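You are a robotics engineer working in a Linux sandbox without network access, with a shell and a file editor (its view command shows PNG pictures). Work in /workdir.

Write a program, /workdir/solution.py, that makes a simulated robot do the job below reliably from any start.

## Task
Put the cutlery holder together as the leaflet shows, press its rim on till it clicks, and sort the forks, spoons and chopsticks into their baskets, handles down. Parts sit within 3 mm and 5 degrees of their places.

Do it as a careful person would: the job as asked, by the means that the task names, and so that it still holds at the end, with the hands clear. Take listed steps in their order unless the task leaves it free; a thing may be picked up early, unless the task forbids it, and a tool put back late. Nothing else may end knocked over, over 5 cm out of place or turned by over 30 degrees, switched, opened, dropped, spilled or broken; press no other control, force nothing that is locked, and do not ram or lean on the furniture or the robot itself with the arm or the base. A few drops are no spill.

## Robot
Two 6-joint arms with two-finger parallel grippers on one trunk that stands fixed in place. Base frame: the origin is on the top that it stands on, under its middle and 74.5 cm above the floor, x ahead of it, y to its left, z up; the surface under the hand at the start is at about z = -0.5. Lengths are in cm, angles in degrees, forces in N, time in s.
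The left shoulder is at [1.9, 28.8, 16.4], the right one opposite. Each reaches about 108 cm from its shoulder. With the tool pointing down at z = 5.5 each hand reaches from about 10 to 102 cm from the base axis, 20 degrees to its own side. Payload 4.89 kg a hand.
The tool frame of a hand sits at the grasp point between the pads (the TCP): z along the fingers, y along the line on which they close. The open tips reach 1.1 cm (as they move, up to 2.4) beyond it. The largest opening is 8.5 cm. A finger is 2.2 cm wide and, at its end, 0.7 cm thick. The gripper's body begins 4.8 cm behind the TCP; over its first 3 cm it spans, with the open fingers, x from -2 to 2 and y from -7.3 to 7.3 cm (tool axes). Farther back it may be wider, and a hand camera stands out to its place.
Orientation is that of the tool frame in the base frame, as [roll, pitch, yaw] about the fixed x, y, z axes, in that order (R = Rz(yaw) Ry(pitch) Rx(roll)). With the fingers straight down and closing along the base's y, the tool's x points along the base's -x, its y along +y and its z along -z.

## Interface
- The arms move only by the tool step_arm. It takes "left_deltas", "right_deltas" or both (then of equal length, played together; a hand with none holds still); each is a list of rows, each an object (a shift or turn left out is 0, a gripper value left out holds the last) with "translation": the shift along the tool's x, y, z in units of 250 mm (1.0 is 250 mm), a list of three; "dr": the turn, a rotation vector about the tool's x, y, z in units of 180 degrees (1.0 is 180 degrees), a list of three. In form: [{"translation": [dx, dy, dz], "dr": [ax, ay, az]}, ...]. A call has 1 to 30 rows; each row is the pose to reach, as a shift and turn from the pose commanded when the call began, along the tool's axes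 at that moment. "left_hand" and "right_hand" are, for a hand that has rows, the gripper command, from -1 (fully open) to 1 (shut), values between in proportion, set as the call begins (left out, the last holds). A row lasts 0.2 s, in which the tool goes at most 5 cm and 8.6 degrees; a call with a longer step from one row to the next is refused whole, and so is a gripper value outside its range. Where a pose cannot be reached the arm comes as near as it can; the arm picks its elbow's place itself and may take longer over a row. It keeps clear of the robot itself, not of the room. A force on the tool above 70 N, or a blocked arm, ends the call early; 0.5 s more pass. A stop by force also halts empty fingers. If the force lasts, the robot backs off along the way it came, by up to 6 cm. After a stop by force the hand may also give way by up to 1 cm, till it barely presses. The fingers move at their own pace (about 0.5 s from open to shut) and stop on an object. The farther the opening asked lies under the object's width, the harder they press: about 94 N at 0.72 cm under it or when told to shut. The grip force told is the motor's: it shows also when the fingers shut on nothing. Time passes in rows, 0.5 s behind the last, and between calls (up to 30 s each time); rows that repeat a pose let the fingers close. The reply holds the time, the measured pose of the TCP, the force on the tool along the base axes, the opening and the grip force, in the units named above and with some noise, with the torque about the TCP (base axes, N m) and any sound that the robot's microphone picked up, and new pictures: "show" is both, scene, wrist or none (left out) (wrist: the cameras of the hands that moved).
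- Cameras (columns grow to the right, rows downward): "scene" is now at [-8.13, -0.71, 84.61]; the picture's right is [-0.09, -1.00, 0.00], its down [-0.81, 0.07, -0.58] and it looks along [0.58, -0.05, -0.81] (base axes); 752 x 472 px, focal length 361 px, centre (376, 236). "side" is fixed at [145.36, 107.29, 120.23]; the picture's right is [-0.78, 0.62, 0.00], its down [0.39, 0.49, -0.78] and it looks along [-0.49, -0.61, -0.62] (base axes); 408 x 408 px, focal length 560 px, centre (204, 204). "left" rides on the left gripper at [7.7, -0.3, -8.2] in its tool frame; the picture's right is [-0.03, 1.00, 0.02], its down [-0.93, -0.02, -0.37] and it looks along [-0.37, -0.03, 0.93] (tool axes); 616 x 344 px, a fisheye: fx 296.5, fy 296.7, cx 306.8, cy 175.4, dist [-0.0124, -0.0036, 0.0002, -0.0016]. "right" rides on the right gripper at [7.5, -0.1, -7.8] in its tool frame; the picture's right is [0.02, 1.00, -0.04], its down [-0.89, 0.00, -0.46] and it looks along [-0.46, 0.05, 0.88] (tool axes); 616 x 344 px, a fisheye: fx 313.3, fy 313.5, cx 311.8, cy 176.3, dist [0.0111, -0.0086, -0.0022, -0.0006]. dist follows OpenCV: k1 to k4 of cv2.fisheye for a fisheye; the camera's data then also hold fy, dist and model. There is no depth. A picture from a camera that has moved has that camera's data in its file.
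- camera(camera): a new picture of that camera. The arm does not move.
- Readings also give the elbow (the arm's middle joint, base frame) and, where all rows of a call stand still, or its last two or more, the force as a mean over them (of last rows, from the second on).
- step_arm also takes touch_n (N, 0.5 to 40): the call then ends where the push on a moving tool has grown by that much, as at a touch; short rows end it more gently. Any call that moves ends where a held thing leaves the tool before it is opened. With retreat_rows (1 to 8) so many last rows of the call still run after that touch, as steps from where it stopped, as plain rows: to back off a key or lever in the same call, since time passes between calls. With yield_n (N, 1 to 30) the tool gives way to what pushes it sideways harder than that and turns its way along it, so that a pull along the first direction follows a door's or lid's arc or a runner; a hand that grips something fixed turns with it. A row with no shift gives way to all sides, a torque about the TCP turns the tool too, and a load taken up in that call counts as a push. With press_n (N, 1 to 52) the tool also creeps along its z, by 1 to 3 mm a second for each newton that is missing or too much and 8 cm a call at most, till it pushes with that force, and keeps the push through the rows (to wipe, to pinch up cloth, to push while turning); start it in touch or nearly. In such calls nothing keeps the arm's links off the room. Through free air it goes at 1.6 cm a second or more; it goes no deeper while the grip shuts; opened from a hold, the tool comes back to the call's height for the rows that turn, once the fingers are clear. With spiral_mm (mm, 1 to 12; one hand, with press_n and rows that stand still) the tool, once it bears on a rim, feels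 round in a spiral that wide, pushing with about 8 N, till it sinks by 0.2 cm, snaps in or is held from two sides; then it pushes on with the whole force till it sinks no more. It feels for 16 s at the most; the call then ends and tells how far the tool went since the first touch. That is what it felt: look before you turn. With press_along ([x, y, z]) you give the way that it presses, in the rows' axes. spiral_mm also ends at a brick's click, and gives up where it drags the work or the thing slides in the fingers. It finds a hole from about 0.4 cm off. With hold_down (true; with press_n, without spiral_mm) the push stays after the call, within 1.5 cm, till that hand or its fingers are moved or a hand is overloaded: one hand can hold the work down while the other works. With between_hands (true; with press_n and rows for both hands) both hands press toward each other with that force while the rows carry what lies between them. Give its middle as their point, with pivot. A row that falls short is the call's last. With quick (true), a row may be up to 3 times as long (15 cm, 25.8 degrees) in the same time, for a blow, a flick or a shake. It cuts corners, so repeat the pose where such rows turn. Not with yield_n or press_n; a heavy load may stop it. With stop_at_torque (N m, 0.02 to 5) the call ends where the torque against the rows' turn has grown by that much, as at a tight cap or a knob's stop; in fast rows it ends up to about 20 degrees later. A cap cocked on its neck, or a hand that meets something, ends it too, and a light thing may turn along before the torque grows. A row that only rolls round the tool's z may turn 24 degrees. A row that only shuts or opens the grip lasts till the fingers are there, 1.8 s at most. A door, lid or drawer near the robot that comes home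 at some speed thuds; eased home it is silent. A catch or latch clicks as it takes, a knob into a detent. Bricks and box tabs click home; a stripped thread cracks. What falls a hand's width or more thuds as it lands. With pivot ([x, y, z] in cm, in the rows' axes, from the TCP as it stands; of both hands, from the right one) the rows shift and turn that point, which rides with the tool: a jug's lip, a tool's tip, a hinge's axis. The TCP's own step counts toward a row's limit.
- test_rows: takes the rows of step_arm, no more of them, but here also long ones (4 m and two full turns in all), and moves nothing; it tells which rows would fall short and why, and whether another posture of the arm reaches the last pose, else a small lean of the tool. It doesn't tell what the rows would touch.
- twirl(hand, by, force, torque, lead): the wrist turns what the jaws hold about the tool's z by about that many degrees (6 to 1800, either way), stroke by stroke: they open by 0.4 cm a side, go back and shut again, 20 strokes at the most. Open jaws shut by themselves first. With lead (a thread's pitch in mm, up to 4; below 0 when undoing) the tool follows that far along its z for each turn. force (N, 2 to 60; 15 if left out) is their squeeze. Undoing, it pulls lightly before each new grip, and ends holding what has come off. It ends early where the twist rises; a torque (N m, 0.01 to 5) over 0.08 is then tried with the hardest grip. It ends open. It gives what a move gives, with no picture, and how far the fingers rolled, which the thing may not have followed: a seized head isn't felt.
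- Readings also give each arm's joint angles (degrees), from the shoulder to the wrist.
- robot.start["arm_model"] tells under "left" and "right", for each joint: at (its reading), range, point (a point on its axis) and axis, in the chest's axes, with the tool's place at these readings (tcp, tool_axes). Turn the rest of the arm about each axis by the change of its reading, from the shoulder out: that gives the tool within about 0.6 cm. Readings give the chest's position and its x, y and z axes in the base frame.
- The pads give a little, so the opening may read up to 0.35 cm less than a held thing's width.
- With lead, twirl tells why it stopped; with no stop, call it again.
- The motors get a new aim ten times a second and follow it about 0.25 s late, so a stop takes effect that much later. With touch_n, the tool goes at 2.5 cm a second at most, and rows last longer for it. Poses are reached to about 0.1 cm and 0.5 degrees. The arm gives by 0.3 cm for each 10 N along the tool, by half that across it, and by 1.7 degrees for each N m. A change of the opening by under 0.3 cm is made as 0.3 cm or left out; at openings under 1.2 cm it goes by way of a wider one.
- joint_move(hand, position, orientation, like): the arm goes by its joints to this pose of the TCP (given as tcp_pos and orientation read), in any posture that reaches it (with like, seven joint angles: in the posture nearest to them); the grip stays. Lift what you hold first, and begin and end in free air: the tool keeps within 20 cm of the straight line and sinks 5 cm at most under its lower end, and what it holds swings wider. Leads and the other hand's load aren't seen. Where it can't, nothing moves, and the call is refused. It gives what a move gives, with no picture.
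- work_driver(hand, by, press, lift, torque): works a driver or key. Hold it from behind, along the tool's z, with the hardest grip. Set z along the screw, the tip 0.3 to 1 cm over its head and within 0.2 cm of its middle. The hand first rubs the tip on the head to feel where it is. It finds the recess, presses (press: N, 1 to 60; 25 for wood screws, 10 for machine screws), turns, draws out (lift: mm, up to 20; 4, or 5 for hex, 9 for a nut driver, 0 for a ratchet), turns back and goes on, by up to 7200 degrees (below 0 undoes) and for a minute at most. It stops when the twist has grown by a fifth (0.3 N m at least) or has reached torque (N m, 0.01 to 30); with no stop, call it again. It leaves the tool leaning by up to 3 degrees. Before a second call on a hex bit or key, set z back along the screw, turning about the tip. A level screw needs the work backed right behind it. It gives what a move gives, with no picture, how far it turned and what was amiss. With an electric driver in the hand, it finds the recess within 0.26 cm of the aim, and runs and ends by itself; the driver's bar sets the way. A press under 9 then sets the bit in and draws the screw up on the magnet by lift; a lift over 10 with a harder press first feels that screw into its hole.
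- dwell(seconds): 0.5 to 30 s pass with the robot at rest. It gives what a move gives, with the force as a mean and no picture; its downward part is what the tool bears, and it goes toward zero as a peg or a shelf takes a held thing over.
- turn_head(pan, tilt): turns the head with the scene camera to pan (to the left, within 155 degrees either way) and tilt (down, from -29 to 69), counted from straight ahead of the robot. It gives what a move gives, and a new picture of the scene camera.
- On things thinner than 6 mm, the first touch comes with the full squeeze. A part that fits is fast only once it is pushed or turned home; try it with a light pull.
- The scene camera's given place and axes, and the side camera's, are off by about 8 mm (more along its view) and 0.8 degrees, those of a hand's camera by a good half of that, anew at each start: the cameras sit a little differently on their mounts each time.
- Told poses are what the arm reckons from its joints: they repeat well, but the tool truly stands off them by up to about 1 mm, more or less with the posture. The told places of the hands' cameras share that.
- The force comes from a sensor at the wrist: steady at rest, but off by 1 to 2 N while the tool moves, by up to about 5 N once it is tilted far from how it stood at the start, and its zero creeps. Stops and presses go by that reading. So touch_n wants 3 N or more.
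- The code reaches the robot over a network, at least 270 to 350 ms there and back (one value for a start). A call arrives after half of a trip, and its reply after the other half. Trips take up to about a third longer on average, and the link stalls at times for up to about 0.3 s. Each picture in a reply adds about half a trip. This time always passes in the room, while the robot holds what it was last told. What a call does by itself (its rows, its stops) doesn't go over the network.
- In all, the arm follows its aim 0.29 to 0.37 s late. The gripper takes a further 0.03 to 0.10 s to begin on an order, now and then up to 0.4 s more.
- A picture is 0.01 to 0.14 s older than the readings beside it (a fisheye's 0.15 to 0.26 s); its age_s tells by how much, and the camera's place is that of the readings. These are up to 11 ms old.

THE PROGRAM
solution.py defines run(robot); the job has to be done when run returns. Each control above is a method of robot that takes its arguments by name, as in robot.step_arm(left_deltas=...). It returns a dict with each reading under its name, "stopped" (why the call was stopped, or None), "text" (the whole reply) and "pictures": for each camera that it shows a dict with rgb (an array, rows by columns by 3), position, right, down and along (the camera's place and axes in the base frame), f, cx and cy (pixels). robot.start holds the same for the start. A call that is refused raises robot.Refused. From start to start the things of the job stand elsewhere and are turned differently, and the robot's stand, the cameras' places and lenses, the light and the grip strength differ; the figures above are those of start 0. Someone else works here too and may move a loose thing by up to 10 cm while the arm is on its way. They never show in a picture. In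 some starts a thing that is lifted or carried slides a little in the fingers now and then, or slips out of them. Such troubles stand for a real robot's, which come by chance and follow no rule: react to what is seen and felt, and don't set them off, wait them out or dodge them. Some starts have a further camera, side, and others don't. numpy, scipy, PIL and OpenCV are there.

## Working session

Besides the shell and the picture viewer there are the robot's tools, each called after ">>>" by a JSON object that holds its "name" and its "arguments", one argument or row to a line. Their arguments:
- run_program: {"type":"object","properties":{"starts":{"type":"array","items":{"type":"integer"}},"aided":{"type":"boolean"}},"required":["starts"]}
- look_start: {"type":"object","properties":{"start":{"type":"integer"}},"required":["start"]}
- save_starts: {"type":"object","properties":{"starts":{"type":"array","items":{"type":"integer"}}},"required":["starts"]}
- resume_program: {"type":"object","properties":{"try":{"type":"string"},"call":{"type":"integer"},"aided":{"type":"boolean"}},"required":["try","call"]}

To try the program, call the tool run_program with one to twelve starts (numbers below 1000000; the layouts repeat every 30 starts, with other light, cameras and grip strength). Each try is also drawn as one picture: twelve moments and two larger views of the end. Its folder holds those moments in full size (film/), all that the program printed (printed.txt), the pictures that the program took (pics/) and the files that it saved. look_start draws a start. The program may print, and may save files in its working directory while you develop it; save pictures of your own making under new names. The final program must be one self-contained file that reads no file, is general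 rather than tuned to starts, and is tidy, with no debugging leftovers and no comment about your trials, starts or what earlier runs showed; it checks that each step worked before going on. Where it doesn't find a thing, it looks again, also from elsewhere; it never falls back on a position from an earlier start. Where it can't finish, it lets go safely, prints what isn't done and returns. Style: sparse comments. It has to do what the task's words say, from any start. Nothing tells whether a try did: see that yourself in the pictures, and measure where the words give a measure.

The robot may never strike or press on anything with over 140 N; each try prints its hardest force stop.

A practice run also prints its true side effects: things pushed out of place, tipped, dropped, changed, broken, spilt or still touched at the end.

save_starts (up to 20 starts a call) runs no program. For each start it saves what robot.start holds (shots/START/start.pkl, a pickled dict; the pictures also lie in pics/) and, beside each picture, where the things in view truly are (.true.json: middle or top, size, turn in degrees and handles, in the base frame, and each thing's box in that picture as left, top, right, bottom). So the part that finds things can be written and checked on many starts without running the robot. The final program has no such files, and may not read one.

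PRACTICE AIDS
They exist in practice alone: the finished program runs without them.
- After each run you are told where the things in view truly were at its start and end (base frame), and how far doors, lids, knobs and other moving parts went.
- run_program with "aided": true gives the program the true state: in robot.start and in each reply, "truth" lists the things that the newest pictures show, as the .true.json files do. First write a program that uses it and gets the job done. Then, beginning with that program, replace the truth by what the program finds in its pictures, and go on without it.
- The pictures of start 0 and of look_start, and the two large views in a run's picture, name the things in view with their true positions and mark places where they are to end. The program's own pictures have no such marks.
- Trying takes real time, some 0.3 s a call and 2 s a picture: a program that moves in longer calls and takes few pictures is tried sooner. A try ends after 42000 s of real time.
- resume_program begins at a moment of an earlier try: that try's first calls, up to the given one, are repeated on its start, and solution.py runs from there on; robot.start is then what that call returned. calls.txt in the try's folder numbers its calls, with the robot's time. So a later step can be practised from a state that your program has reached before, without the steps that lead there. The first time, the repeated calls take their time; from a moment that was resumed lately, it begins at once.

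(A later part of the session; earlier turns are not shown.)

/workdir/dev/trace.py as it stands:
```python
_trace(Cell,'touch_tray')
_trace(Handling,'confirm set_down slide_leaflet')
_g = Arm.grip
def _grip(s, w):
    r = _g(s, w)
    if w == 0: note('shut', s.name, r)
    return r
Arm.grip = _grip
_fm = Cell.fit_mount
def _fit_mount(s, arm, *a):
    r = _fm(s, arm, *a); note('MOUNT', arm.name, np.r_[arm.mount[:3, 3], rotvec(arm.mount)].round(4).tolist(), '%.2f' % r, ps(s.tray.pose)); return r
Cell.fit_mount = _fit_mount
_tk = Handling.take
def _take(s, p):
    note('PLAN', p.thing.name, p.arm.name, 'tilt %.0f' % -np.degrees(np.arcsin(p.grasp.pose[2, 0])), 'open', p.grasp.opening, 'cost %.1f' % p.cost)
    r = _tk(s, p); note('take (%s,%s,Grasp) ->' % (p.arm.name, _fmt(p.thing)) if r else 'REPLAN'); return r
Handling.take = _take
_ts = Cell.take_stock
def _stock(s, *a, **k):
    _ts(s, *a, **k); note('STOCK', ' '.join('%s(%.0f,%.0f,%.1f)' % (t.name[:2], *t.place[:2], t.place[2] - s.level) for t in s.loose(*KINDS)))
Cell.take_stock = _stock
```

>>> {"name": "run_program", "arguments": {
  "starts": [180,181,182,183,184,185,186,187,188,190,200,206]
}}

```text
start 180: the program ran to its end; ended at 1642 s after 668 calls; force stops 0; side effects: none; picture: runs/028_start180/film.png
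truly, at the start (base frame, cm): steel sleeve middle [66.1, -1.9, 4.5], turned -92.0 degrees; green chopstick basket middle [36.3, 36.1, 5.5], turned 89.0 degrees; red chopstick middle [52.1, -33.2, 1.4], turned -88.0 degrees; red chopstick middle [48.1, -32.8, 1.4], turned -77.0 degrees; red chopstick middle [46.2, 30.0, 1.4], turned 88.0 degrees; red chopstick middle [42.7, 29.2, 1.4], turned -90.0 degrees; blue spoon basket middle [41.0, -26.0, 5.5], turned 106.0 degrees; cream spoon middle [62.7, -34.8, 0.9], turned -11.0 degrees; cream spoon middle [66.6, -22.2, 0.9], turned 20.0 degrees; cream spoon middle [57.9, 19.3, 0.9], turned -175.0 degrees; cream spoon middle [60.0, 29.7, 0.9], turned 4.0 degrees; red fork basket middle [37.5, -44.9, 5.3], turned 113.0 degrees; cream fork middle [65.8, -41.5, 0.9], turned -1.0 degrees; cream fork middle [62.6, -29.8, 0.9], turned 0.0 degrees; cream fork middle [60.5, 23.0, 0.9], turned 175.0 degrees; cream fork middle [56.6, 39.4, 0.9], turned 136.0 degrees
truly, at the end (base frame, cm): steel sleeve middle [50.1, -1.4, 5.1], turned -85.0 degrees; green chopstick basket middle [50.8, -9.1, 6.1], turned 95.0 degrees; red chopstick middle [49.0, -7.5, 11.9], turned -171.0 degrees; red chopstick middle [49.3, -11.1, 11.9], turned -171.0 degrees; red chopstick middle [52.2, -10.8, 11.9], turned -171.0 degrees; red chopstick middle [51.9, -7.3, 11.9], turned -171.0 degrees; blue spoon basket middle [50.1, -1.3, 6.1], turned 94.0 degrees; cream spoon middle [50.9, -3.6, 9.2], turned -157.0 degrees; cream spoon middle [50.6, 0.0, 9.2], turned -154.0 degrees; cream spoon middle [48.0, -3.8, 9.2], turned -154.0 degrees; cream spoon middle [47.7, 0.3, 9.2], turned -176.0 degrees; red fork basket middle [49.5, 6.3, 6.1], turned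 94.0 degrees; cream fork middle [50.0, 8.3, 9.6], turned 175.0 degrees; cream fork middle [50.2, 4.4, 9.6], turned -176.0 degrees; cream fork middle [47.3, 3.9, 9.6], turned -157.0 degrees; cream fork middle [47.2, 8.5, 9.6], turned 154.0 degrees
retry: the sleeve is not where it was
The holder is assembled and the cutlery is sorted.
real 1821 s, cpu 93 s

start 181: the program ran to its end; ended at 1741 s after 720 calls; force stops 0; side effects: none; picture: runs/028_start181/film.png
truly, at the start (base frame, cm): steel sleeve middle [59.6, -2.8, 4.6], turned -87.0 degrees; green chopstick basket middle [32.3, -36.6, 5.6], turned -70.0 degrees; red chopstick middle [45.5, -34.5, 1.4], turned -91.0 degrees; red chopstick middle [41.4, -35.1, 1.4], turned -86.0 degrees; red chopstick middle [42.3, 27.8, 1.4], turned 92.0 degrees; red chopstick middle [38.9, 27.7, 1.4], turned 91.0 degrees; blue spoon basket middle [53.4, 41.7, 5.6], turned 123.0 degrees; cream spoon middle [58.9, -37.4, 0.9], turned 11.0 degrees; cream spoon middle [57.5, -24.9, 0.9], turned 169.0 degrees; cream spoon middle [53.2, 15.1, 0.9], turned 13.0 degrees; cream spoon middle [55.8, 27.8, 0.9], turned 168.0 degrees; red fork basket middle [34.5, -46.7, 5.6], turned -163.0 degrees; cream fork middle [57.1, -44.9, 1.0], turned -22.0 degrees; cream fork middle [56.9, -30.7, 1.0], turned -6.0 degrees; cream fork middle [52.8, 22.7, 1.0], turned 177.0 degrees; cream fork middle [51.6, 33.4, 1.0], turned 19.0 degrees
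truly, at the end (base frame, cm): steel sleeve middle [44.7, -3.4, 5.2], turned -87.0 degrees; green chopstick basket middle [45.1, -11.0, 6.2], turned -87.0 degrees; red chopstick middle [46.5, -12.8, 12.0], turned -146.0 degrees; red chopstick middle [46.5, -9.2, 12.0], turned -146.0 degrees; red chopstick middle [43.7, -13.0, 12.0], turned -146.0 degrees; red chopstick middle [43.5, -9.4, 12.0], turned -146.0 degrees; blue spoon basket middle [44.6, -3.4, 6.2], turned 93.0 degrees; cream spoon middle [45.1, -1.6, 9.2], turned -179.0 degrees; cream spoon middle [46.4, -5.6, 9.3], turned -72.0 degrees; cream spoon middle [43.1, -1.6, 9.3], turned -61.0 degrees; cream spoon middle [42.4, -5.8, 9.2], turned -155.0 degrees; red fork basket middle [44.2, 4.3, 6.2], turned -87.0 degrees; cream fork middle [44.9, 2.7, 9.6], turned -177.0 degrees; cream fork middle [44.7, 6.0, 9.6], turned -173.0 degrees; cream fork middle [42.2, 1.8, 9.6], turned -138.0 degrees; cream fork middle [41.8, 5.8, 9.6], turned -173.0 degrees
retry: the fingers missed the spoon
The holder is assembled and the cutlery is sorted.
real 1906 s, cpu 91 s

start 182: the program ran to its end; ended at 1917 s after 788 calls; force stops 0; side effects: none; picture: runs/028_start182/film.png
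truly, at the start (base frame, cm): steel sleeve middle [61.4, -1.8, 4.6], turned -77.0 degrees; green chopstick basket middle [39.6, -41.0, 5.6], turned -174.0 degrees; red chopstick middle [48.9, -34.2, 1.5], turned -96.0 degrees; red chopstick middle [45.4, -35.1, 1.5], turned 93.0 degrees; red chopstick middle [42.1, 28.6, 1.5], turned 98.0 degrees; red chopstick middle [38.2, 27.6, 1.5], turned 96.0 degrees; blue spoon basket middle [38.4, -30.1, 5.6], turned 97.0 degrees; cream spoon middle [62.0, -36.0, 1.0], turned -163.0 degrees; cream spoon middle [60.9, -26.9, 1.0], turned 3.0 degrees; cream spoon middle [54.8, 16.2, 1.0], turned 163.0 degrees; cream spoon middle [53.1, 28.8, 1.0], turned 8.0 degrees; red fork basket middle [30.4, 28.6, 5.6], turned 121.0 degrees; cream fork middle [59.2, -42.5, 1.0], turned 16.0 degrees; cream fork middle [60.3, -32.5, 1.0], turned 12.0 degrees; cream fork middle [55.0, 21.5, 1.0], turned 164.0 degrees; cream fork middle [50.3, 44.0, 0.7], turned -93.0 degrees
truly, at the end (base frame, cm): steel sleeve middle [46.3, -3.0, 5.2], turned -83.0 degrees; green chopstick basket middle [47.2, -10.7, 6.2], turned 97.0 degrees; red chopstick middle [48.4, -8.8, 12.0], turned -153.0 degrees; red chopstick middle [46.0, -12.7, 12.0], turned -153.0 degrees; red chopstick middle [45.5, -9.3, 12.0], turned -153.0 degrees; red chopstick middle [48.9, -12.5, 12.0], turned -153.0 degrees; blue spoon basket middle [46.2, -3.0, 6.2], turned 97.0 degrees; cream spoon middle [46.6, -1.1, 9.3], turned -170.0 degrees; cream spoon middle [47.1, -5.0, 9.3], turned -160.0 degrees; cream spoon middle [44.7, -5.5, 9.4], turned -116.0 degrees; cream spoon middle [43.7, -2.0, 9.3], turned -151.0 degrees; red fork basket middle [45.3, 4.6, 6.2], turned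 97.0 degrees; cream fork middle [46.1, 2.8, 9.6], turned -173.0 degrees; cream fork middle [45.7, 6.3, 9.6], turned -171.0 degrees; cream fork middle [43.2, 2.5, 9.6], turned -173.0 degrees; cream fork middle [42.7, 6.3, 9.6], turned -173.0 degrees
retry: the spoon slid in the fingers
retry: the fork slipped out of the fingers
retry: the fork slipped out of the fingers
retry: the fork slipped out of the fingers
The holder is assembled and the cutlery is sorted.
real 2075 s, cpu 96 s

start 183: the program ran to its end; ended at 1926 s after 777 calls; force stops 0; side effects: none; picture: runs/028_start183/film.png
truly, at the start (base frame, cm): steel sleeve middle [60.2, 18.5, 4.9], turned -85.0 degrees; green chopstick basket middle [46.8, 57.3, 5.9], turned 105.0 degrees; red chopstick middle [49.4, -15.5, 1.7], turned 92.0 degrees; red chopstick middle [46.0, -16.7, 1.7], turned -82.0 degrees; red chopstick middle [42.7, 46.5, 1.7], turned 105.0 degrees; red chopstick middle [38.4, 45.6, 1.7], turned 103.0 degrees; blue spoon basket middle [39.4, -13.7, 5.9], turned 126.0 degrees; cream spoon middle [60.5, -18.0, 1.2], turned -5.0 degrees; cream spoon middle [61.5, -7.8, 1.2], turned 168.0 degrees; cream spoon middle [54.1, 33.4, 1.2], turned 1.0 degrees; cream spoon middle [52.1, 47.3, 1.2], turned -6.0 degrees; red fork basket middle [37.8, -35.4, 5.1], turned -64.0 degrees; cream fork middle [64.8, -23.1, 1.2], turned -13.0 degrees; cream fork middle [62.5, -12.7, 1.2], turned -3.0 degrees; cream fork middle [55.1, 42.4, 1.2], turned 5.0 degrees; cream fork middle [55.6, 58.5, 1.0], turned 81.0 degrees
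truly, at the end (base frame, cm): steel sleeve middle [46.8, 15.5, 5.5], turned -83.0 degrees; green chopstick basket middle [47.6, 7.8, 6.5], turned 96.0 degrees; red chopstick middle [49.0, 9.8, 12.3], turned -179.0 degrees; red chopstick middle [49.2, 6.1, 12.3], turned -179.0 degrees; red chopstick middle [45.9, 9.5, 12.3], turned -179.0 degrees; red chopstick middle [46.3, 5.9, 12.3], turned -179.0 degrees; blue spoon basket middle [46.8, 15.5, 6.5], turned 98.0 degrees; cream spoon middle [47.1, 17.6, 9.5], turned 175.0 degrees; cream spoon middle [47.6, 13.8, 9.5], turned -174.0 degrees; cream spoon middle [44.3, 16.5, 9.5], turned -153.0 degrees; cream spoon middle [45.1, 12.8, 9.6], turned -122.0 degrees; red fork basket middle [45.8, 23.1, 6.5], turned -83.0 degrees; cream fork middle [47.8, 21.7, 10.0], turned 7.0 degrees; cream fork middle [47.4, 25.1, 10.0], turned 7.0 degrees; cream fork middle [45.0, 20.7, 10.0], turned -64.0 degrees; cream fork middle [43.3, 24.6, 9.9], turned -173.0 degrees
retry: the blue basket slipped out of the fingers
retry: the spoon slipped out of the fingers
retry: the fork slipped out of the fingers
The holder is assembled and the cutlery is sorted.
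real 2064 s, cpu 116 s

start 184: the program ran to its end; ended at 1737 s after 732 calls; force stops 0; side effects: none; picture: runs/028_start184/film.png
truly, at the start (base frame, cm): steel sleeve middle [57.9, -6.5, 4.2], turned 78.0 degrees; green chopstick basket middle [37.3, 24.6, 5.2], turned -101.0 degrees; red chopstick middle [41.3, -36.4, 1.0], turned 81.0 degrees; red chopstick middle [38.3, -36.1, 1.0], turned -104.0 degrees; red chopstick middle [47.1, 26.1, 1.0], turned 92.0 degrees; red chopstick middle [43.0, 26.9, 1.0], turned 91.0 degrees; blue spoon basket middle [27.7, -45.0, 5.2], turned 147.0 degrees; cream spoon middle [53.5, -39.4, 0.5], turned -7.0 degrees; cream spoon middle [54.5, -28.0, 0.5], turned -6.0 degrees; cream spoon middle [58.8, 10.4, 0.5], turned -21.0 degrees; cream spoon middle [58.0, 23.4, 0.5], turned -8.0 degrees; red fork basket middle [31.6, -30.9, 5.2], turned -2.0 degrees; cream fork middle [54.0, -45.5, 0.6], turned -10.0 degrees; cream fork middle [55.0, -34.4, 0.6], turned -9.0 degrees; cream fork middle [57.2, 18.1, 0.6], turned -6.0 degrees; cream fork middle [62.5, 32.8, 0.6], turned -158.0 degrees
truly, at the end (base frame, cm): steel sleeve middle [44.8, -5.2, 4.8], turned 85.0 degrees; green chopstick basket middle [44.3, -13.0, 5.8], turned -95.0 degrees; red chopstick middle [45.9, -14.9, 11.6], turned -4.0 degrees; red chopstick middle [46.2, -11.3, 11.6], turned -5.0 degrees; red chopstick middle [43.0, -14.7, 11.6], turned -5.0 degrees; red chopstick middle [43.3, -11.0, 11.6], turned -5.0 degrees; blue spoon basket middle [44.9, -5.2, 5.8], turned 85.0 degrees; cream spoon middle [45.7, -3.0, 8.8], turned 154.0 degrees; cream spoon middle [45.4, -7.1, 8.8], turned 175.0 degrees; cream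 spoon middle [42.8, -3.7, 8.8], turned -168.0 degrees; cream spoon middle [42.5, -7.3, 8.8], turned -161.0 degrees; red fork basket middle [45.4, 2.5, 5.8], turned 85.0 degrees; cream fork middle [45.8, 0.7, 9.2], turned 175.0 degrees; cream fork middle [43.2, 4.1, 9.2], turned -170.0 degrees; cream fork middle [46.2, 4.3, 9.2], turned 172.0 degrees; cream fork middle [43.0, 1.1, 9.2], turned 175.0 degrees
The holder is assembled and the cutlery is sorted.
real 1891 s, cpu 78 s

start 185: the program ran to its end; ended at 1641 s after 676 calls; force stops 0; side effects: none; picture: runs/028_start185/film.png
truly, at the start (base frame, cm): steel sleeve middle [63.4, 6.9, 4.3], turned -101.0 degrees; green chopstick basket middle [34.8, 28.2, 5.3], turned -71.0 degrees; red chopstick middle [49.3, -27.8, 1.2], turned -92.0 degrees; red chopstick middle [45.4, -27.5, 1.2], turned 89.0 degrees; red chopstick middle [44.4, 34.9, 1.2], turned 86.0 degrees; red chopstick middle [40.9, 35.1, 1.2], turned -86.0 degrees; blue spoon basket middle [37.9, -20.2, 5.3], turned -100.0 degrees; cream spoon middle [62.0, -31.4, 0.7], turned 8.0 degrees; cream spoon middle [61.6, -18.9, 0.7], turned 10.0 degrees; cream spoon middle [58.0, 22.8, 0.7], turned -2.0 degrees; cream spoon middle [56.1, 33.2, 0.7], turned 0.0 degrees; red fork basket middle [35.3, -45.6, 4.8], turned -37.0 degrees; cream fork middle [60.6, -35.1, 0.7], turned -174.0 degrees; cream fork middle [59.9, -24.1, 0.7], turned 5.0 degrees; cream fork middle [55.3, 27.3, 0.7], turned -3.0 degrees; cream fork middle [53.5, 41.6, 0.7], turned 38.0 degrees
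truly, at the end (base frame, cm): steel sleeve middle [47.5, 3.6, 4.9], turned -86.0 degrees; green chopstick basket middle [48.1, -4.2, 5.9], turned -86.0 degrees; red chopstick middle [50.1, -5.9, 11.7], turned 4.0 degrees; red chopstick middle [49.5, -2.2, 11.7], turned 4.0 degrees; red chopstick middle [46.4, -2.6, 11.7], turned -176.0 degrees; red chopstick middle [46.7, -6.1, 11.7], turned -176.0 degrees; blue spoon basket middle [47.5, 3.6, 5.9], turned -85.0 degrees; cream spoon middle [48.0, 5.5, 9.0], turned -176.0 degrees; cream spoon middle [48.3, 2.0, 9.0], turned -176.0 degrees; cream spoon middle [45.1, 5.3, 9.0], turned -177.0 degrees; cream spoon middle [45.4, 1.2, 9.0], turned -157.0 degrees; red fork basket middle [46.9, 11.3, 5.9], turned -86.0 degrees; cream fork middle [47.4, 13.1, 9.3], turned -176.0 degrees; cream fork middle [47.6, 9.4, 9.3], turned -176.0 degrees; cream fork middle [44.8, 8.8, 9.3], turned -154.0 degrees; cream fork middle [44.5, 13.1, 9.3], turned -176.0 degrees
The holder is assembled and the cutlery is sorted.
real 1781 s, cpu 76 s

start 186: the program ran to its end; ended at 1921 s after 801 calls; force stops 0; side effects: none; picture: runs/028_start186/film.png
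truly, at the start (base frame, cm): steel sleeve middle [58.4, -9.1, 4.5], turned 88.0 degrees; green chopstick basket middle [34.1, 35.5, 5.5], turned -48.0 degrees; red chopstick middle [39.3, -29.8, 1.4], turned 82.0 degrees; red chopstick middle [35.6, -29.0, 1.4], turned 85.0 degrees; red chopstick middle [45.8, 33.5, 1.4], turned 77.0 degrees; red chopstick middle [42.2, 32.9, 1.4], turned -95.0 degrees; blue spoon basket middle [30.5, -24.7, 5.5], turned 91.0 degrees; cream spoon middle [51.4, -35.8, 0.9], turned 2.0 degrees; cream spoon middle [53.4, -23.3, 0.9], turned -8.0 degrees; cream spoon middle [57.4, 20.7, 0.9], turned -15.0 degrees; cream spoon middle [55.4, 29.4, 0.9], turned -8.0 degrees; red fork basket middle [29.3, -35.4, 5.5], turned -89.0 degrees; cream fork middle [47.9, -41.1, 0.9], turned -8.0 degrees; cream fork middle [49.6, -29.4, 0.9], turned -5.0 degrees; cream fork middle [57.0, 24.7, 0.9], turned -5.0 degrees; cream fork middle [59.4, 41.3, 0.9], turned 179.0 degrees
truly, at the end (base frame, cm): steel sleeve middle [43.2, 1.5, 5.1], turned 84.0 degrees; green chopstick basket middle [42.5, -6.2, 6.1], turned -96.0 degrees; red chopstick middle [41.2, -4.4, 11.9], turned -152.0 degrees; red chopstick middle [40.9, -7.9, 11.9], turned -152.0 degrees; red chopstick middle [44.0, -4.5, 11.9], turned -152.0 degrees; red chopstick middle [43.7, -8.2, 11.9], turned -152.0 degrees; blue spoon basket middle [43.3, 1.4, 6.1], turned 84.0 degrees; cream spoon middle [40.8, -0.6, 9.2], turned -169.0 degrees; cream spoon middle [41.2, 3.9, 9.2], turned 152.0 degrees; cream spoon middle [44.7, -1.0, 9.2], turned -77.0 degrees; cream spoon middle [44.0, 2.7, 9.2], turned -168.0 degrees; red fork basket middle [44.1, 9.2, 6.1], turned -95.0 degrees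; cream fork middle [41.9, 11.3, 9.5], turned 174.0 degrees; cream fork middle [42.6, 6.9, 9.6], turned -103.0 degrees; cream fork middle [44.5, 7.3, 9.5], turned 174.0 degrees; cream fork middle [44.8, 10.9, 9.5], turned 175.0 degrees
retry: the sleeve does not go into its place
retry: the fingers missed the spoon
The holder is assembled and the cutlery is sorted.
real 2155 s, cpu 108 s

start 187: the program ran to its end; ended at 1755 s after 718 calls; force stops 0; side effects: none; picture: runs/028_start187/film.png
truly, at the start (base frame, cm): steel sleeve middle [61.4, 4.4, 4.8], turned -97.0 degrees; green chopstick basket middle [34.4, -15.8, 5.8], turned -105.0 degrees; red chopstick middle [44.3, -22.9, 1.7], turned -94.0 degrees; red chopstick middle [40.5, -22.0, 1.7], turned -86.0 degrees; red chopstick middle [48.5, 40.0, 1.7], turned -80.0 degrees; red chopstick middle [44.4, 40.4, 1.4], turned -75.0 degrees; blue spoon basket middle [38.6, 44.2, 5.8], turned -75.0 degrees; cream spoon middle [55.2, -28.4, 1.2], turned 12.0 degrees; cream spoon middle [54.7, -15.3, 1.2], turned -24.0 degrees; cream spoon middle [61.7, 26.3, 1.2], turned -20.0 degrees; cream spoon middle [59.0, 40.9, 1.2], turned -157.0 degrees; red fork basket middle [47.5, -40.8, 5.0], turned 172.0 degrees; cream fork middle [54.2, -32.7, 1.2], turned 3.0 degrees; cream fork middle [57.4, -21.5, 1.2], turned 169.0 degrees; cream fork middle [59.8, 34.0, 1.2], turned -6.0 degrees; cream fork middle [59.2, 47.4, 1.2], turned -153.0 degrees
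truly, at the end (base frame, cm): steel sleeve middle [47.0, 8.6, 5.4], turned -94.0 degrees; green chopstick basket middle [46.4, 1.0, 6.4], turned -94.0 degrees; red chopstick middle [44.9, -0.7, 12.2], turned -172.0 degrees; red chopstick middle [45.1, 2.9, 12.2], turned -172.0 degrees; red chopstick middle [47.9, 2.7, 12.2], turned -172.0 degrees; red chopstick middle [47.7, -1.0, 12.2], turned -172.0 degrees; blue spoon basket middle [47.0, 8.6, 6.4], turned -94.0 degrees; cream spoon middle [44.8, 10.5, 9.5], turned 176.0 degrees; cream spoon middle [45.6, 6.4, 9.5], turned -78.0 degrees; cream spoon middle [48.5, 6.2, 9.5], turned -82.0 degrees; cream spoon middle [48.8, 10.2, 9.5], turned -4.0 degrees; red fork basket middle [47.5, 16.3, 6.4], turned 87.0 degrees; cream fork middle [48.0, 14.3, 9.9], turned -170.0 degrees; cream fork middle [48.2, 18.5, 9.9], turned 163.0 degrees; cream fork middle [45.3, 18.2, 9.9], turned 179.0 degrees; cream fork middle [45.0, 14.2, 9.9], turned -166.0 degrees
retry: the fingers missed the red basket
The holder is assembled and the cutlery is sorted.
real 1898 s, cpu 94 s

start 188: the program ran to its end; ended at 2001 s after 825 calls; force stops 0; side effects: none; picture: runs/028_start188/film.png
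truly, at the start (base frame, cm): steel sleeve middle [62.2, 3.3, 4.3], turned -101.0 degrees; green chopstick basket middle [31.1, -17.6, 5.3], turned -39.0 degrees; red chopstick middle [42.6, -25.2, 1.2], turned 74.0 degrees; red chopstick middle [39.2, -24.0, 1.2], turned 71.0 degrees; red chopstick middle [49.4, 38.0, 1.2], turned -108.0 degrees; red chopstick middle [46.2, 38.0, 1.2], turned -108.0 degrees; blue spoon basket middle [40.1, 44.1, 5.3], turned -6.0 degrees; cream spoon middle [54.5, -29.6, 0.7], turned -6.0 degrees; cream spoon middle [54.0, -18.7, 0.7], turned -3.0 degrees; cream spoon middle [61.0, 22.2, 0.7], turned -34.0 degrees; cream spoon middle [62.7, 35.7, 0.7], turned 164.0 degrees; red fork basket middle [30.3, -29.9, 5.3], turned 38.0 degrees; cream fork middle [56.5, -35.9, 0.7], turned -27.0 degrees; cream fork middle [55.2, -25.0, 0.7], turned 178.0 degrees; cream fork middle [58.8, 29.9, 0.7], turned -2.0 degrees; cream fork middle [58.7, 44.5, 0.7], turned 35.0 degrees
truly, at the end (base frame, cm): steel sleeve middle [47.1, 6.3, 4.9], turned -96.0 degrees; green chopstick basket middle [46.1, -1.3, 5.9], turned -97.0 degrees; red chopstick middle [47.8, 0.3, 11.7], turned -29.0 degrees; red chopstick middle [44.8, -2.9, 11.7], turned -7.0 degrees; red chopstick middle [47.3, -3.3, 11.7], turned -29.0 degrees; red chopstick middle [45.0, 0.8, 11.7], turned -29.0 degrees; blue spoon basket middle [47.0, 6.3, 5.9], turned 83.0 degrees; cream spoon middle [44.9, 8.5, 9.0], turned 175.0 degrees; cream spoon middle [47.4, 4.4, 9.0], turned 179.0 degrees; cream spoon middle [47.8, 8.3, 9.0], turned 162.0 degrees; cream spoon middle [44.4, 4.3, 9.0], turned -165.0 degrees; red fork basket middle [48.0, 13.9, 5.9], turned 84.0 degrees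; cream fork middle [49.6, 12.1, 9.4], turned -6.0 degrees; cream fork middle [49.9, 15.6, 9.4], turned -6.0 degrees; cream fork middle [45.8, 15.5, 9.4], turned -163.0 degrees; cream fork middle [46.6, 11.8, 9.4], turned -75.0 degrees
retry: the blue basket slipped out of the fingers
retry: the rim is not where it was
retry: the chopstick slipped out of the fingers
retry: the chopstick slipped out of the fingers
The holder is assembled and the cutlery is sorted.
real 2206 s, cpu 151 s

start 190: the program ran to its end; ended at 1761 s after 725 calls; force stops 0; side effects: none; picture: runs/028_start190/film.png
truly, at the start (base frame, cm): steel sleeve middle [61.0, 0.8, 4.9], turned 94.0 degrees; green chopstick basket middle [47.3, -44.4, 5.5], turned -130.0 degrees; red chopstick middle [44.8, -26.8, 1.7], turned -93.0 degrees; red chopstick middle [42.0, -26.7, 1.7], turned 84.0 degrees; red chopstick middle [44.2, 36.6, 1.7], turned -72.0 degrees; red chopstick middle [40.2, 36.3, 1.7], turned 100.0 degrees; blue spoon basket middle [35.8, -22.6, 5.9], turned 95.0 degrees; cream spoon middle [56.7, -30.5, 1.2], turned 167.0 degrees; cream spoon middle [56.9, -17.6, 1.2], turned -15.0 degrees; cream spoon middle [57.6, 23.2, 1.2], turned -163.0 degrees; cream spoon middle [56.6, 35.4, 1.2], turned 11.0 degrees; red fork basket middle [35.6, 30.9, 5.9], turned -98.0 degrees; cream fork middle [55.5, -35.2, 1.2], turned -4.0 degrees; cream fork middle [58.6, -23.1, 1.2], turned -4.0 degrees; cream fork middle [57.6, 28.5, 1.2], turned 7.0 degrees; cream fork middle [56.0, 39.5, 1.2], turned -173.0 degrees
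truly, at the end (base frame, cm): steel sleeve middle [45.4, 4.8, 5.5], turned 87.0 degrees; green chopstick basket middle [45.0, -2.8, 6.5], turned -92.0 degrees; red chopstick middle [43.6, -1.0, 12.3], turned 170.0 degrees; red chopstick middle [46.3, -4.7, 12.3], turned 170.0 degrees; red chopstick middle [43.4, -4.5, 12.3], turned 170.0 degrees; red chopstick middle [46.5, -1.1, 12.3], turned 170.0 degrees; blue spoon basket middle [45.4, 4.9, 6.5], turned 87.0 degrees; cream spoon middle [43.0, 2.7, 9.5], turned -161.0 degrees; cream spoon middle [43.2, 7.2, 9.5], turned 159.0 degrees; cream spoon middle [45.9, 3.0, 9.5], turned 177.0 degrees; cream spoon middle [46.1, 6.5, 9.5], turned 177.0 degrees; red fork basket middle [45.7, 12.6, 6.5], turned -93.0 degrees; cream fork middle [43.9, 10.1, 9.9], turned -116.0 degrees; cream fork middle [46.4, 14.3, 9.9], turned 178.0 degrees; cream fork middle [46.2, 10.7, 9.9], turned 180.0 degrees; cream fork middle [43.5, 14.0, 9.9], turned -161.0 degrees
retry: the chopstick slipped out of the fingers
The holder is assembled and the cutlery is sorted.
real 1892 s, cpu 94 s

start 200: the program ran to its end; ended at 1635 s after 702 calls; force stops 0; side effects: none; picture: runs/028_start200/film.png
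truly, at the start (base frame, cm): steel sleeve middle [59.2, 1.8, 4.3], turned -98.0 degrees; green chopstick basket middle [30.9, -27.2, 5.3], turned 79.0 degrees; red chopstick middle [41.8, -29.3, 1.2], turned -91.0 degrees; red chopstick middle [38.2, -29.3, 1.2], turned 94.0 degrees; red chopstick middle [42.9, 33.4, 1.2], turned 75.0 degrees; red chopstick middle [39.4, 33.9, 1.2], turned 78.0 degrees; blue spoon basket middle [32.8, 28.4, 5.3], turned 84.0 degrees; cream spoon middle [53.1, -35.6, 0.7], turned -7.0 degrees; cream spoon middle [52.0, -21.7, 0.7], turned 161.0 degrees; cream spoon middle [55.3, 18.6, 0.7], turned -9.0 degrees; cream spoon middle [53.9, 32.9, 0.7], turned -7.0 degrees; red fork basket middle [28.0, -45.2, 5.0], turned 13.0 degrees; cream fork middle [51.3, -40.7, 0.7], turned -8.0 degrees; cream fork middle [52.3, -28.1, 0.7], turned -7.0 degrees; cream fork middle [55.5, 23.7, 0.7], turned 9.0 degrees; cream fork middle [52.1, 43.1, 0.7], turned 117.0 degrees
truly, at the end (base frame, cm): steel sleeve middle [43.2, 2.2, 4.9], turned -91.0 degrees; green chopstick basket middle [43.0, -5.5, 5.9], turned 89.0 degrees; red chopstick middle [41.5, -3.7, 11.7], turned 167.0 degrees; red chopstick middle [41.5, -7.3, 11.7], turned 167.0 degrees; red chopstick middle [44.4, -7.4, 11.7], turned 167.0 degrees; red chopstick middle [44.4, -3.8, 11.7], turned 167.0 degrees; blue spoon basket middle [43.2, 2.2, 5.9], turned 89.0 degrees; cream spoon middle [40.9, 3.5, 9.0], turned -163.0 degrees; cream spoon middle [40.9, -0.1, 9.0], turned -158.0 degrees; cream spoon middle [43.8, 0.8, 9.0], turned 160.0 degrees; cream spoon middle [43.9, 4.2, 9.0], turned 163.0 degrees; red fork basket middle [43.4, 9.9, 5.9], turned 89.0 degrees; cream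 fork middle [44.0, 11.7, 9.4], turned 178.0 degrees; cream fork middle [43.9, 8.4, 9.4], turned 174.0 degrees; cream fork middle [41.1, 11.7, 9.4], turned 175.0 degrees; cream fork middle [41.1, 7.6, 9.4], turned -150.0 degrees
The holder is assembled and the cutlery is sorted.
real 1873 s, cpu 86 s

start 206: the program ran to its end; ended at 1640 s after 639 calls; force stops 0; side effects: cutlery set spoon on the floor; picture: runs/028_start206/film.png
truly, at the start (base frame, cm): steel sleeve middle [69.2, -8.5, 4.8], turned 78.0 degrees; green chopstick basket middle [38.2, -31.3, 5.8], turned -68.0 degrees; red chopstick middle [48.6, -34.9, 1.7], turned 92.0 degrees; red chopstick middle [44.7, -34.9, 1.7], turned 95.0 degrees; red chopstick middle [53.6, 27.9, 1.7], turned -97.0 degrees; red chopstick middle [49.4, 27.7, 1.7], turned -94.0 degrees; blue spoon basket middle [38.8, -44.0, 5.8], turned -41.0 degrees; cream spoon middle [59.1, -40.0, 1.2], turned 10.0 degrees; cream spoon middle [58.8, -27.9, 1.2], turned 148.0 degrees; cream spoon middle [66.2, 13.5, 1.2], turned -154.0 degrees; cream spoon middle [64.3, 36.8, 1.2], turned -4.0 degrees; red fork basket middle [43.3, 21.0, 5.8], turned -4.0 degrees; cream fork middle [59.4, -46.6, 1.2], turned -7.0 degrees; cream fork middle [59.7, -34.9, 1.2], turned -179.0 degrees; cream fork middle [65.6, 19.0, 1.2], turned 18.0 degrees; cream fork middle [67.1, 26.7, 1.2], turned -171.0 degrees
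truly, at the end (base frame, cm): steel sleeve middle [51.7, -3.9, 5.4], turned 86.0 degrees; green chopstick basket middle [51.1, -11.7, 6.4], turned -94.0 degrees; red chopstick middle [52.4, -13.5, 12.2], turned -143.0 degrees; red chopstick middle [49.5, -13.5, 12.2], turned -143.0 degrees; red chopstick middle [49.8, -9.8, 12.2], turned -143.0 degrees; red chopstick middle [52.7, -10.0, 12.2], turned -143.0 degrees; blue spoon basket middle [51.7, -3.9, 6.4], turned -94.0 degrees; cream spoon middle [52.2, -6.2, 9.5], turned -167.0 degrees; cream spoon middle [84.5, 10.9, -73.8], turned 118.0 degrees; cream spoon middle [49.5, -2.0, 9.5], turned 176.0 degrees; cream spoon middle [49.3, -6.0, 9.5], turned -162.0 degrees; red fork basket middle [52.4, 3.7, 6.4], turned -95.0 degrees; cream fork middle [59.4, -46.6, 1.2], turned -7.0 degrees; cream fork middle [59.7, -34.9, 1.2], turned -179.0 degrees; cream fork middle [65.6, 19.0, 1.2], turned 18.0 degrees; cream fork middle [67.1, 26.7, 1.2], turned -171.0 degrees
retry: the spoon is not where it was
retry: the spoon slipped out of the fingers
retry: no spoon was found
retry: no spoon was found
retry: the spoon is not where it was
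retry: the spoon is out of reach
retry: the spoon is out of reach
retry: the spoon is out of reach
retry: the spoon is out of reach
Stopped: the spoon is out of reach. Not done: sorting spoon 4, sorting fork 1, sorting fork 2, sorting fork 3, sorting fork 4.
real 1703 s, cpu 137 s
```

```bash
cd /workdir && ls runs | grep ^028 && grep -c leant runs/028*/notes.txt; wc -l src/*.py; cat nt.sh ev.sh build.sh
```

```text
028_start180
028_start181
028_start182
028_start183
028_start184
028_start185
028_start186
028_start187
028_start188
028_start190
028_start200
028_start206
runs/028_start180/notes.txt:0
runs/028_start181/notes.txt:0
runs/028_start182/notes.txt:0
runs/028_start183/notes.txt:0
runs/028_start184/notes.txt:0
runs/028_start185/notes.txt:0
runs/028_start186/notes.txt:0
runs/028_start187/notes.txt:0
runs/028_start188/notes.txt:0
runs/028_start190/notes.txt:0
runs/028_start200/notes.txt:0
runs/028_start206/notes.txt:0
  115 src/10_geom.py
  305 src/20_vision.py
   48 src/25_search.py
  302 src/30_things.py
  356 src/40_arm.py
  224 src/50_cell.py
   71 src/55_grasps.py
  508 src/60_job.py
 1929 total
#!/bin/bash
# nt.sh run [from-pattern]
sed -n "/${2:-STOCK}/,\$p" /workdir/runs/$1/notes.txt | grep -v '^    ' | sed -e 's/  */ /g' -e 's/\[ /[/g' -e 's/stopped in row [0-9]* //' -e 's/ -> None//' -e 's/; the commanded pose is now the measured one//' | grep -v "TEXT hardest" | sed -e "s, / hardest press.*so far: [0-9]*,," | cut -c1-200
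#!/bin/bash
# ev.sh run [before]: what led to each retry
./nt.sh $1 | grep -v "touch$\|STOCK\|File\|Traceback\|left the tool$" | grep -B${2:-3} "RETRY" | sed -e 's/(View\(,View\)*)//' -e 's/TROUBLE.*/T/' -e 's/,Grasp) ->//' -e 's/chopstick/ch/' | cut -c1-${3:-100}
#!/bin/bash
# build.sh final | dev [extra.py]
cd /workdir
cat src/*.py > solution.py
if [ "$1" != final ]; then
  [ -n "$2" ] && cat "$2" >> solution.py
  sed -e '/^TRACE$/{r dev/trace.py' -e 'd}' dev/rec.py >> solution.py
fi
python -c "import ast;ast.parse(open('/workdir/solution.py').read())" && wc -l solution.py
```

```bash
cd /workdir && cat runs/028_start206/printed.txt | tail -40; grep -n "" runs/028_start206/notes.txt | tail -120 | cut -c1-220
```

```text
retry: the spoon is not where it was
retry: the spoon slipped out of the fingers
retry: no spoon was found
retry: no spoon was found
retry: the spoon is not where it was
retry: the spoon is out of reach
retry: the spoon is out of reach
retry: the spoon is out of reach
retry: the spoon is out of reach
Stopped: the spoon is out of reach. Not done: sorting spoon 4, sorting fork 1, sorting fork 2, sorting fork 3, sorting fork 4.
real 1703 s, cpu 137 s
104:#308 holder [0.09 0.   0.  ][ 0.   0.  -0.2] 0.85
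105:#308 filled 0.95
106:#308 stands chopstick [51.78 -4.01  0.48][ 0.   0.  -4.6] [ 1.45 -9.52]
107:#308 PLAN chopstick left tilt -55 open 2.6 cost 14.1
108:#311  confirm (chopstick[49.47 27.83  0.45][ -0.3  -0.3 -94.4],(View)) -> True
109:#314  confirm (chopstick[49.44 27.71  0.47][  1.2   1.1 -93.5],(View,View)) -> True
110:#318 shut left 0.56
111:#319 take (left,chopstick[49.44 27.71  0.47][  1.2   1.1 -93.5],Grasp) ->
112:#325 load chopstick [-0.18  0.09  0.13][-0.4 -0.8 -0. ] 0.80 2 0
113:#327 glance [ 0.08 -0.02  0.  ][ 0.   0.  -0.2] 0.74
114:#332 in [ 0.02 -0.07 -0.01] [2.2 1.1 0.2] 0.56
115:#339 holder [0.01 0.11 0.  ][ 0.   0.  -0.3] 0.86
116:#339 filled 1.03
117:#339 stands chopstick [51.78 -4.01  0.48][ 0.   0.  -4.6] [ 1.45 -5.92]
118:#339 PLAN spoon right tilt 45 open 2.6 cost 10.2
119:#343  confirm (spoon[ 58.85 -28.07   0.45][  0.   -0.  148.6],(View)) -> True
120:#346 confirm (spoon[ 58.82 -28.06   0.49][ -1.7   0.5 148.1],(View,View)) TROUBLE the spoon is not where it was
121:#346 RETRY the spoon is not where it was
122:#351 holder [0.02 0.01 0.  ][ 0.   0.  -0.2] 0.77
123:#351 filled -0.12
124:#365 holder [-0.01  0.02  0.  ][ 0.   0.  -0.1] 0.73
125:#365 STOCK sp(59,-40,-0.1) sp(66,13,-0.3) fo(59,-47,-0.1) sp(64,37,-0.2) fo(66,19,-0.3) fo(60,-35,-0.1) sp(63,-21,-0.2) fo(67,27,-0.2)
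126:#365 PLAN spoon left tilt -45 open 2.6 cost 12.6
127:#368  confirm (spoon[64.25 36.86  0.48][-0.  -0.5 -3.5],(View)) -> True
128:#371  confirm (spoon[64.26 36.83  0.44][-0.  -0.  -3.6],(View,View)) -> True
129:#375 shut left 0.96
130:#376 take (left,spoon[64.26 36.83  0.44][-0.  -0.  -3.6],Grasp) ->
131:#383 load spoon [ 0.06  0.14 -0.1 ][ 0.2 -0.2 -0.3] 0.62 2 0
132:#385 glance [ 0.06 -0.    0.  ][ 0.   0.  -0.1] 0.68
133:#390 in [ 0.01 -0.03 -0.  ] [1.7 0.4 0.2] 0.96
134:#397 holder [-0.02  0.1   0.  ][ 0.   0.  -0.3] 0.75
135:#397 filled 0.59
136:#397 stands spoon [51.78 -4.01  0.48][ 0.   0.  -4.6] [-1.45 -1.8 ]
137:#397 PLAN spoon left tilt 0 open 2.6 cost 8.1
138:#399  confirm (spoon[66.18 13.51  0.41][  -0.2   -0.  -154.5],(View)) -> True
139:#402  confirm (spoon[66.2  13.48  0.37][   0.4    0.1 -154.3],(View,View)) -> True
140:#406 shut left 1.0
141:#407 take (left,spoon[66.2  13.48  0.37][   0.4    0.1 -154.3],Grasp) ->
142:#412  set_down (left,([64.45  3.9   2.93][132.3 122.1  -0. ])) -> None
143:#412 PLAN spoon left tilt -55 open 2.6 cost 8.0
144:#415  confirm (spoon[64.35  2.95  0.45][ 0.1 -0.1 85.5],(View)) -> True
145:#418  confirm (spoon[64.39  2.96  0.4 ][-0.1  0.1 85.4],(View,View)) -> True
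146:#422 shut left 1.0
147:#423 take (left,spoon[64.39  2.96  0.4 ][-0.1  0.1 85.4],Grasp) ->
148:#430 load spoon [-0.    0.2  -0.06][ 0.4 -0.5  0.3] 0.53 2 0
149:#432 glance [0.   0.09 0.  ][ 0.   0.  -0.7] 0.76
150:#437 in [ 0.02  0.06 -0.01] [0.8 0.7 0.2] 0.96
151:#444 holder [-0.03  0.13  0.  ][ 0.   0.  -0.3] 0.74
152:#444 filled 0.61
153:#444 stands spoon [51.78 -4.01  0.48][ 0.   0.  -4.6] [-1.45  1.8 ]
154:#444 PLAN spoon right tilt 0 open 2.6 cost 8.6
155:#447  confirm (spoon[ 59.12 -40.12   0.5 ][ 0.  -0.3  9.7],(View)) -> True
156:#450  confirm (spoon[ 59.14 -40.17   0.39][ 0.  -0.3  9.6],(View,View)) -> True
157:#454 shut right 1.0
158:#455 take (right,spoon[ 59.14 -40.17   0.39][ 0.  -0.3  9.6],Grasp) ->
159:#458 TEXT stopped in row 18 (right hand): touch
160:#460  set_down (right,([64.45  3.9   2.93][-122.1  132.3    0. ])) -> None
161:#460 PLAN spoon left tilt -55 open 2.6 cost 8.6
162:#463  confirm (spoon[64.24  3.08  0.47][ 0.4 -0.3 86. ],(View)) -> True
163:#466  confirm (spoon[64.31  3.09  0.35][ 0.1  0.1 85.9],(View,View)) -> True
164:#470 shut left 1.0
165:#471 take (left,spoon[64.31  3.09  0.35][ 0.1  0.1 85.9],Grasp) ->
166:#479 load spoon [0.08 0.16 0.02][ 0.8 -0.4  0. ] 0.57 2 0
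167:#481 glance [ 0.04 -0.01  0.  ][ 0.   0.  -0.3] 0.73
168:#486 in [ 0.01 -0.   -0.06] [ 1.5 -0.3 -0.1] 1.0
169:#493 holder [-0.01  0.12  0.  ][ 0.   0.  -0.4] 0.78
170:#493 filled 0.57
171:#493 stands spoon [51.78 -4.01  0.48][ 0.   0.  -4.6] [ 1.45 -1.8 ]
172:#493 PLAN spoon right tilt 0 open 2.6 cost 9.0
173:#496  confirm (spoon[ 62.81 -21.5    0.45][  0.1  -0.  153.4],(View)) -> True
174:#499  confirm (spoon[ 62.83 -21.44   0.33][  0.6  -0.1 153.4],(View,View)) -> True
175:#503 shut right 1.0
176:#504 take (right,spoon[ 62.83 -21.44   0.33][  0.6  -0.1 153.4],Grasp) ->
177:#509  set_down (right,([64.45  3.9   2.93][-122.1  132.3    0. ])) -> None
178:#509 PLAN spoon left tilt -55 open 2.6 cost 8.2
179:#512  confirm (spoon[64.26  3.14  0.44][ 0.1 -0.6 85.1],(View)) -> True
180:#515  confirm (spoon[64.32  3.17  0.32][-0.6  0.2 84.8],(View,View)) -> True
181:#519 shut left 1.0
182:#520 take (left,spoon[64.32  3.17  0.32][-0.6  0.2 84.8],Grasp) ->
183:#521 TEXT heard: thud / stopped in row 18 (left hand): the held thing left the tool; the commanded pose is now the measured one
184:#521 LOST spoon 0.0 [66.3   1.97 23.5 ][  -8.9 -156.4   57.9]
185:#521 RETRY the spoon slipped out of the fingers
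186:#522 TEXT heard: thud
187:#524 holder [-0.03  0.06  0.  ][ 0.   0.  -0.4] 0.81
188:#524 filled -0.15
189:#538 holder [-0.06  0.04  0.  ][0.  0.  0.2] 0.55
190:#538 STOCK fo(66,19,-0.1) fo(59,-47,-0.2) fo(60,-35,-0.1) fo(67,27,-0.0)
191:#538 RETRY no spoon was found
192:#540 holder [ 0.07 -0.01  0.  ][ 0.   0.  -0.4] 0.79
193:#540 filled -0.12
194:#555 holder [-0. -0.  0.][ 0.   0.  -0.1] 0.73
195:#555 STOCK fo(60,-47,-0.1) fo(67,27,-0.1) fo(66,19,-0.2) fo(60,-35,-0.0)
196:#555 RETRY no spoon was found
197:#557 holder [ 0.04 -0.05  0.  ][ 0.   0.  -0.3] 0.77
198:#557 filled -0.16
199:#571 holder [ 0.   -0.06  0.  ][ 0.   0.  -0.4] 0.74
200:#571 STOCK fo(60,-35,-0.1) fo(59,-47,-0.2) fo(67,27,0.1) fo(66,19,-0.1) sp(36,8,0.9)
201:#571 PLAN spoon left tilt -45 open 2.5 cost 71.4
202:#574 confirm (spoon[35.48  7.96  2.35][-1.3  1.2 90.9],(View)) TROUBLE the spoon is not where it was
203:#574 RETRY the spoon is not where it was
204:#576 holder [-0.02  0.08  0.  ][ 0.   0.  -0.4] 0.81
205:#576 filled -0.16
206:#589 holder [-0.02 -0.09  0.  ][0.  0.  0.1] 0.52
207:#589 STOCK fo(66,19,-0.1) fo(60,-35,-0.1) fo(60,-47,-0.3) fo(67,27,-0.2) sp(20,7,0.8)
208:#589 RETRY the spoon is out of reach
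209:#591 holder [ 0.03 -0.04  0.  ][ 0.   0.  -0.4] 0.77
210:#591 filled -0.13
211:#606 holder [-0. -0.  0.][ 0.   0.  -0.3] 0.76
212:#606 STOCK fo(66,19,-0.2) fo(59,-47,-0.2) fo(60,-35,0.1) fo(67,27,-0.2) sp(20,7,0.8)
213:#606 RETRY the spoon is out of reach
214:#608 holder [ 0.04 -0.01  0.  ][ 0.   0.  -0.3] 0.76
215:#608 filled -0.16
216:#622 holder [-0.05 -0.09  0.  ][ 0.   0.  -0.5] 0.69
217:#622 STOCK fo(60,-47,-0.1) fo(60,-35,-0.2) fo(66,19,-0.1) fo(67,27,-0.1) sp(20,7,0.8)
218:#622 RETRY the spoon is out of reach
219:#624 holder [ 0.12 -0.01  0.  ][ 0.   0.  -0.3] 0.75
220:#624 filled -0.07
221:#638 holder [-0.02 -0.02  0.  ][ 0.   0.  -0.1] 0.57
222:#638 STOCK fo(66,19,-0.2) fo(60,-35,-0.4) fo(60,-47,-0.4) fo(67,27,-0.2) sp(20,7,0.8)
223:#638 RETRY the spoon is out of reach
```

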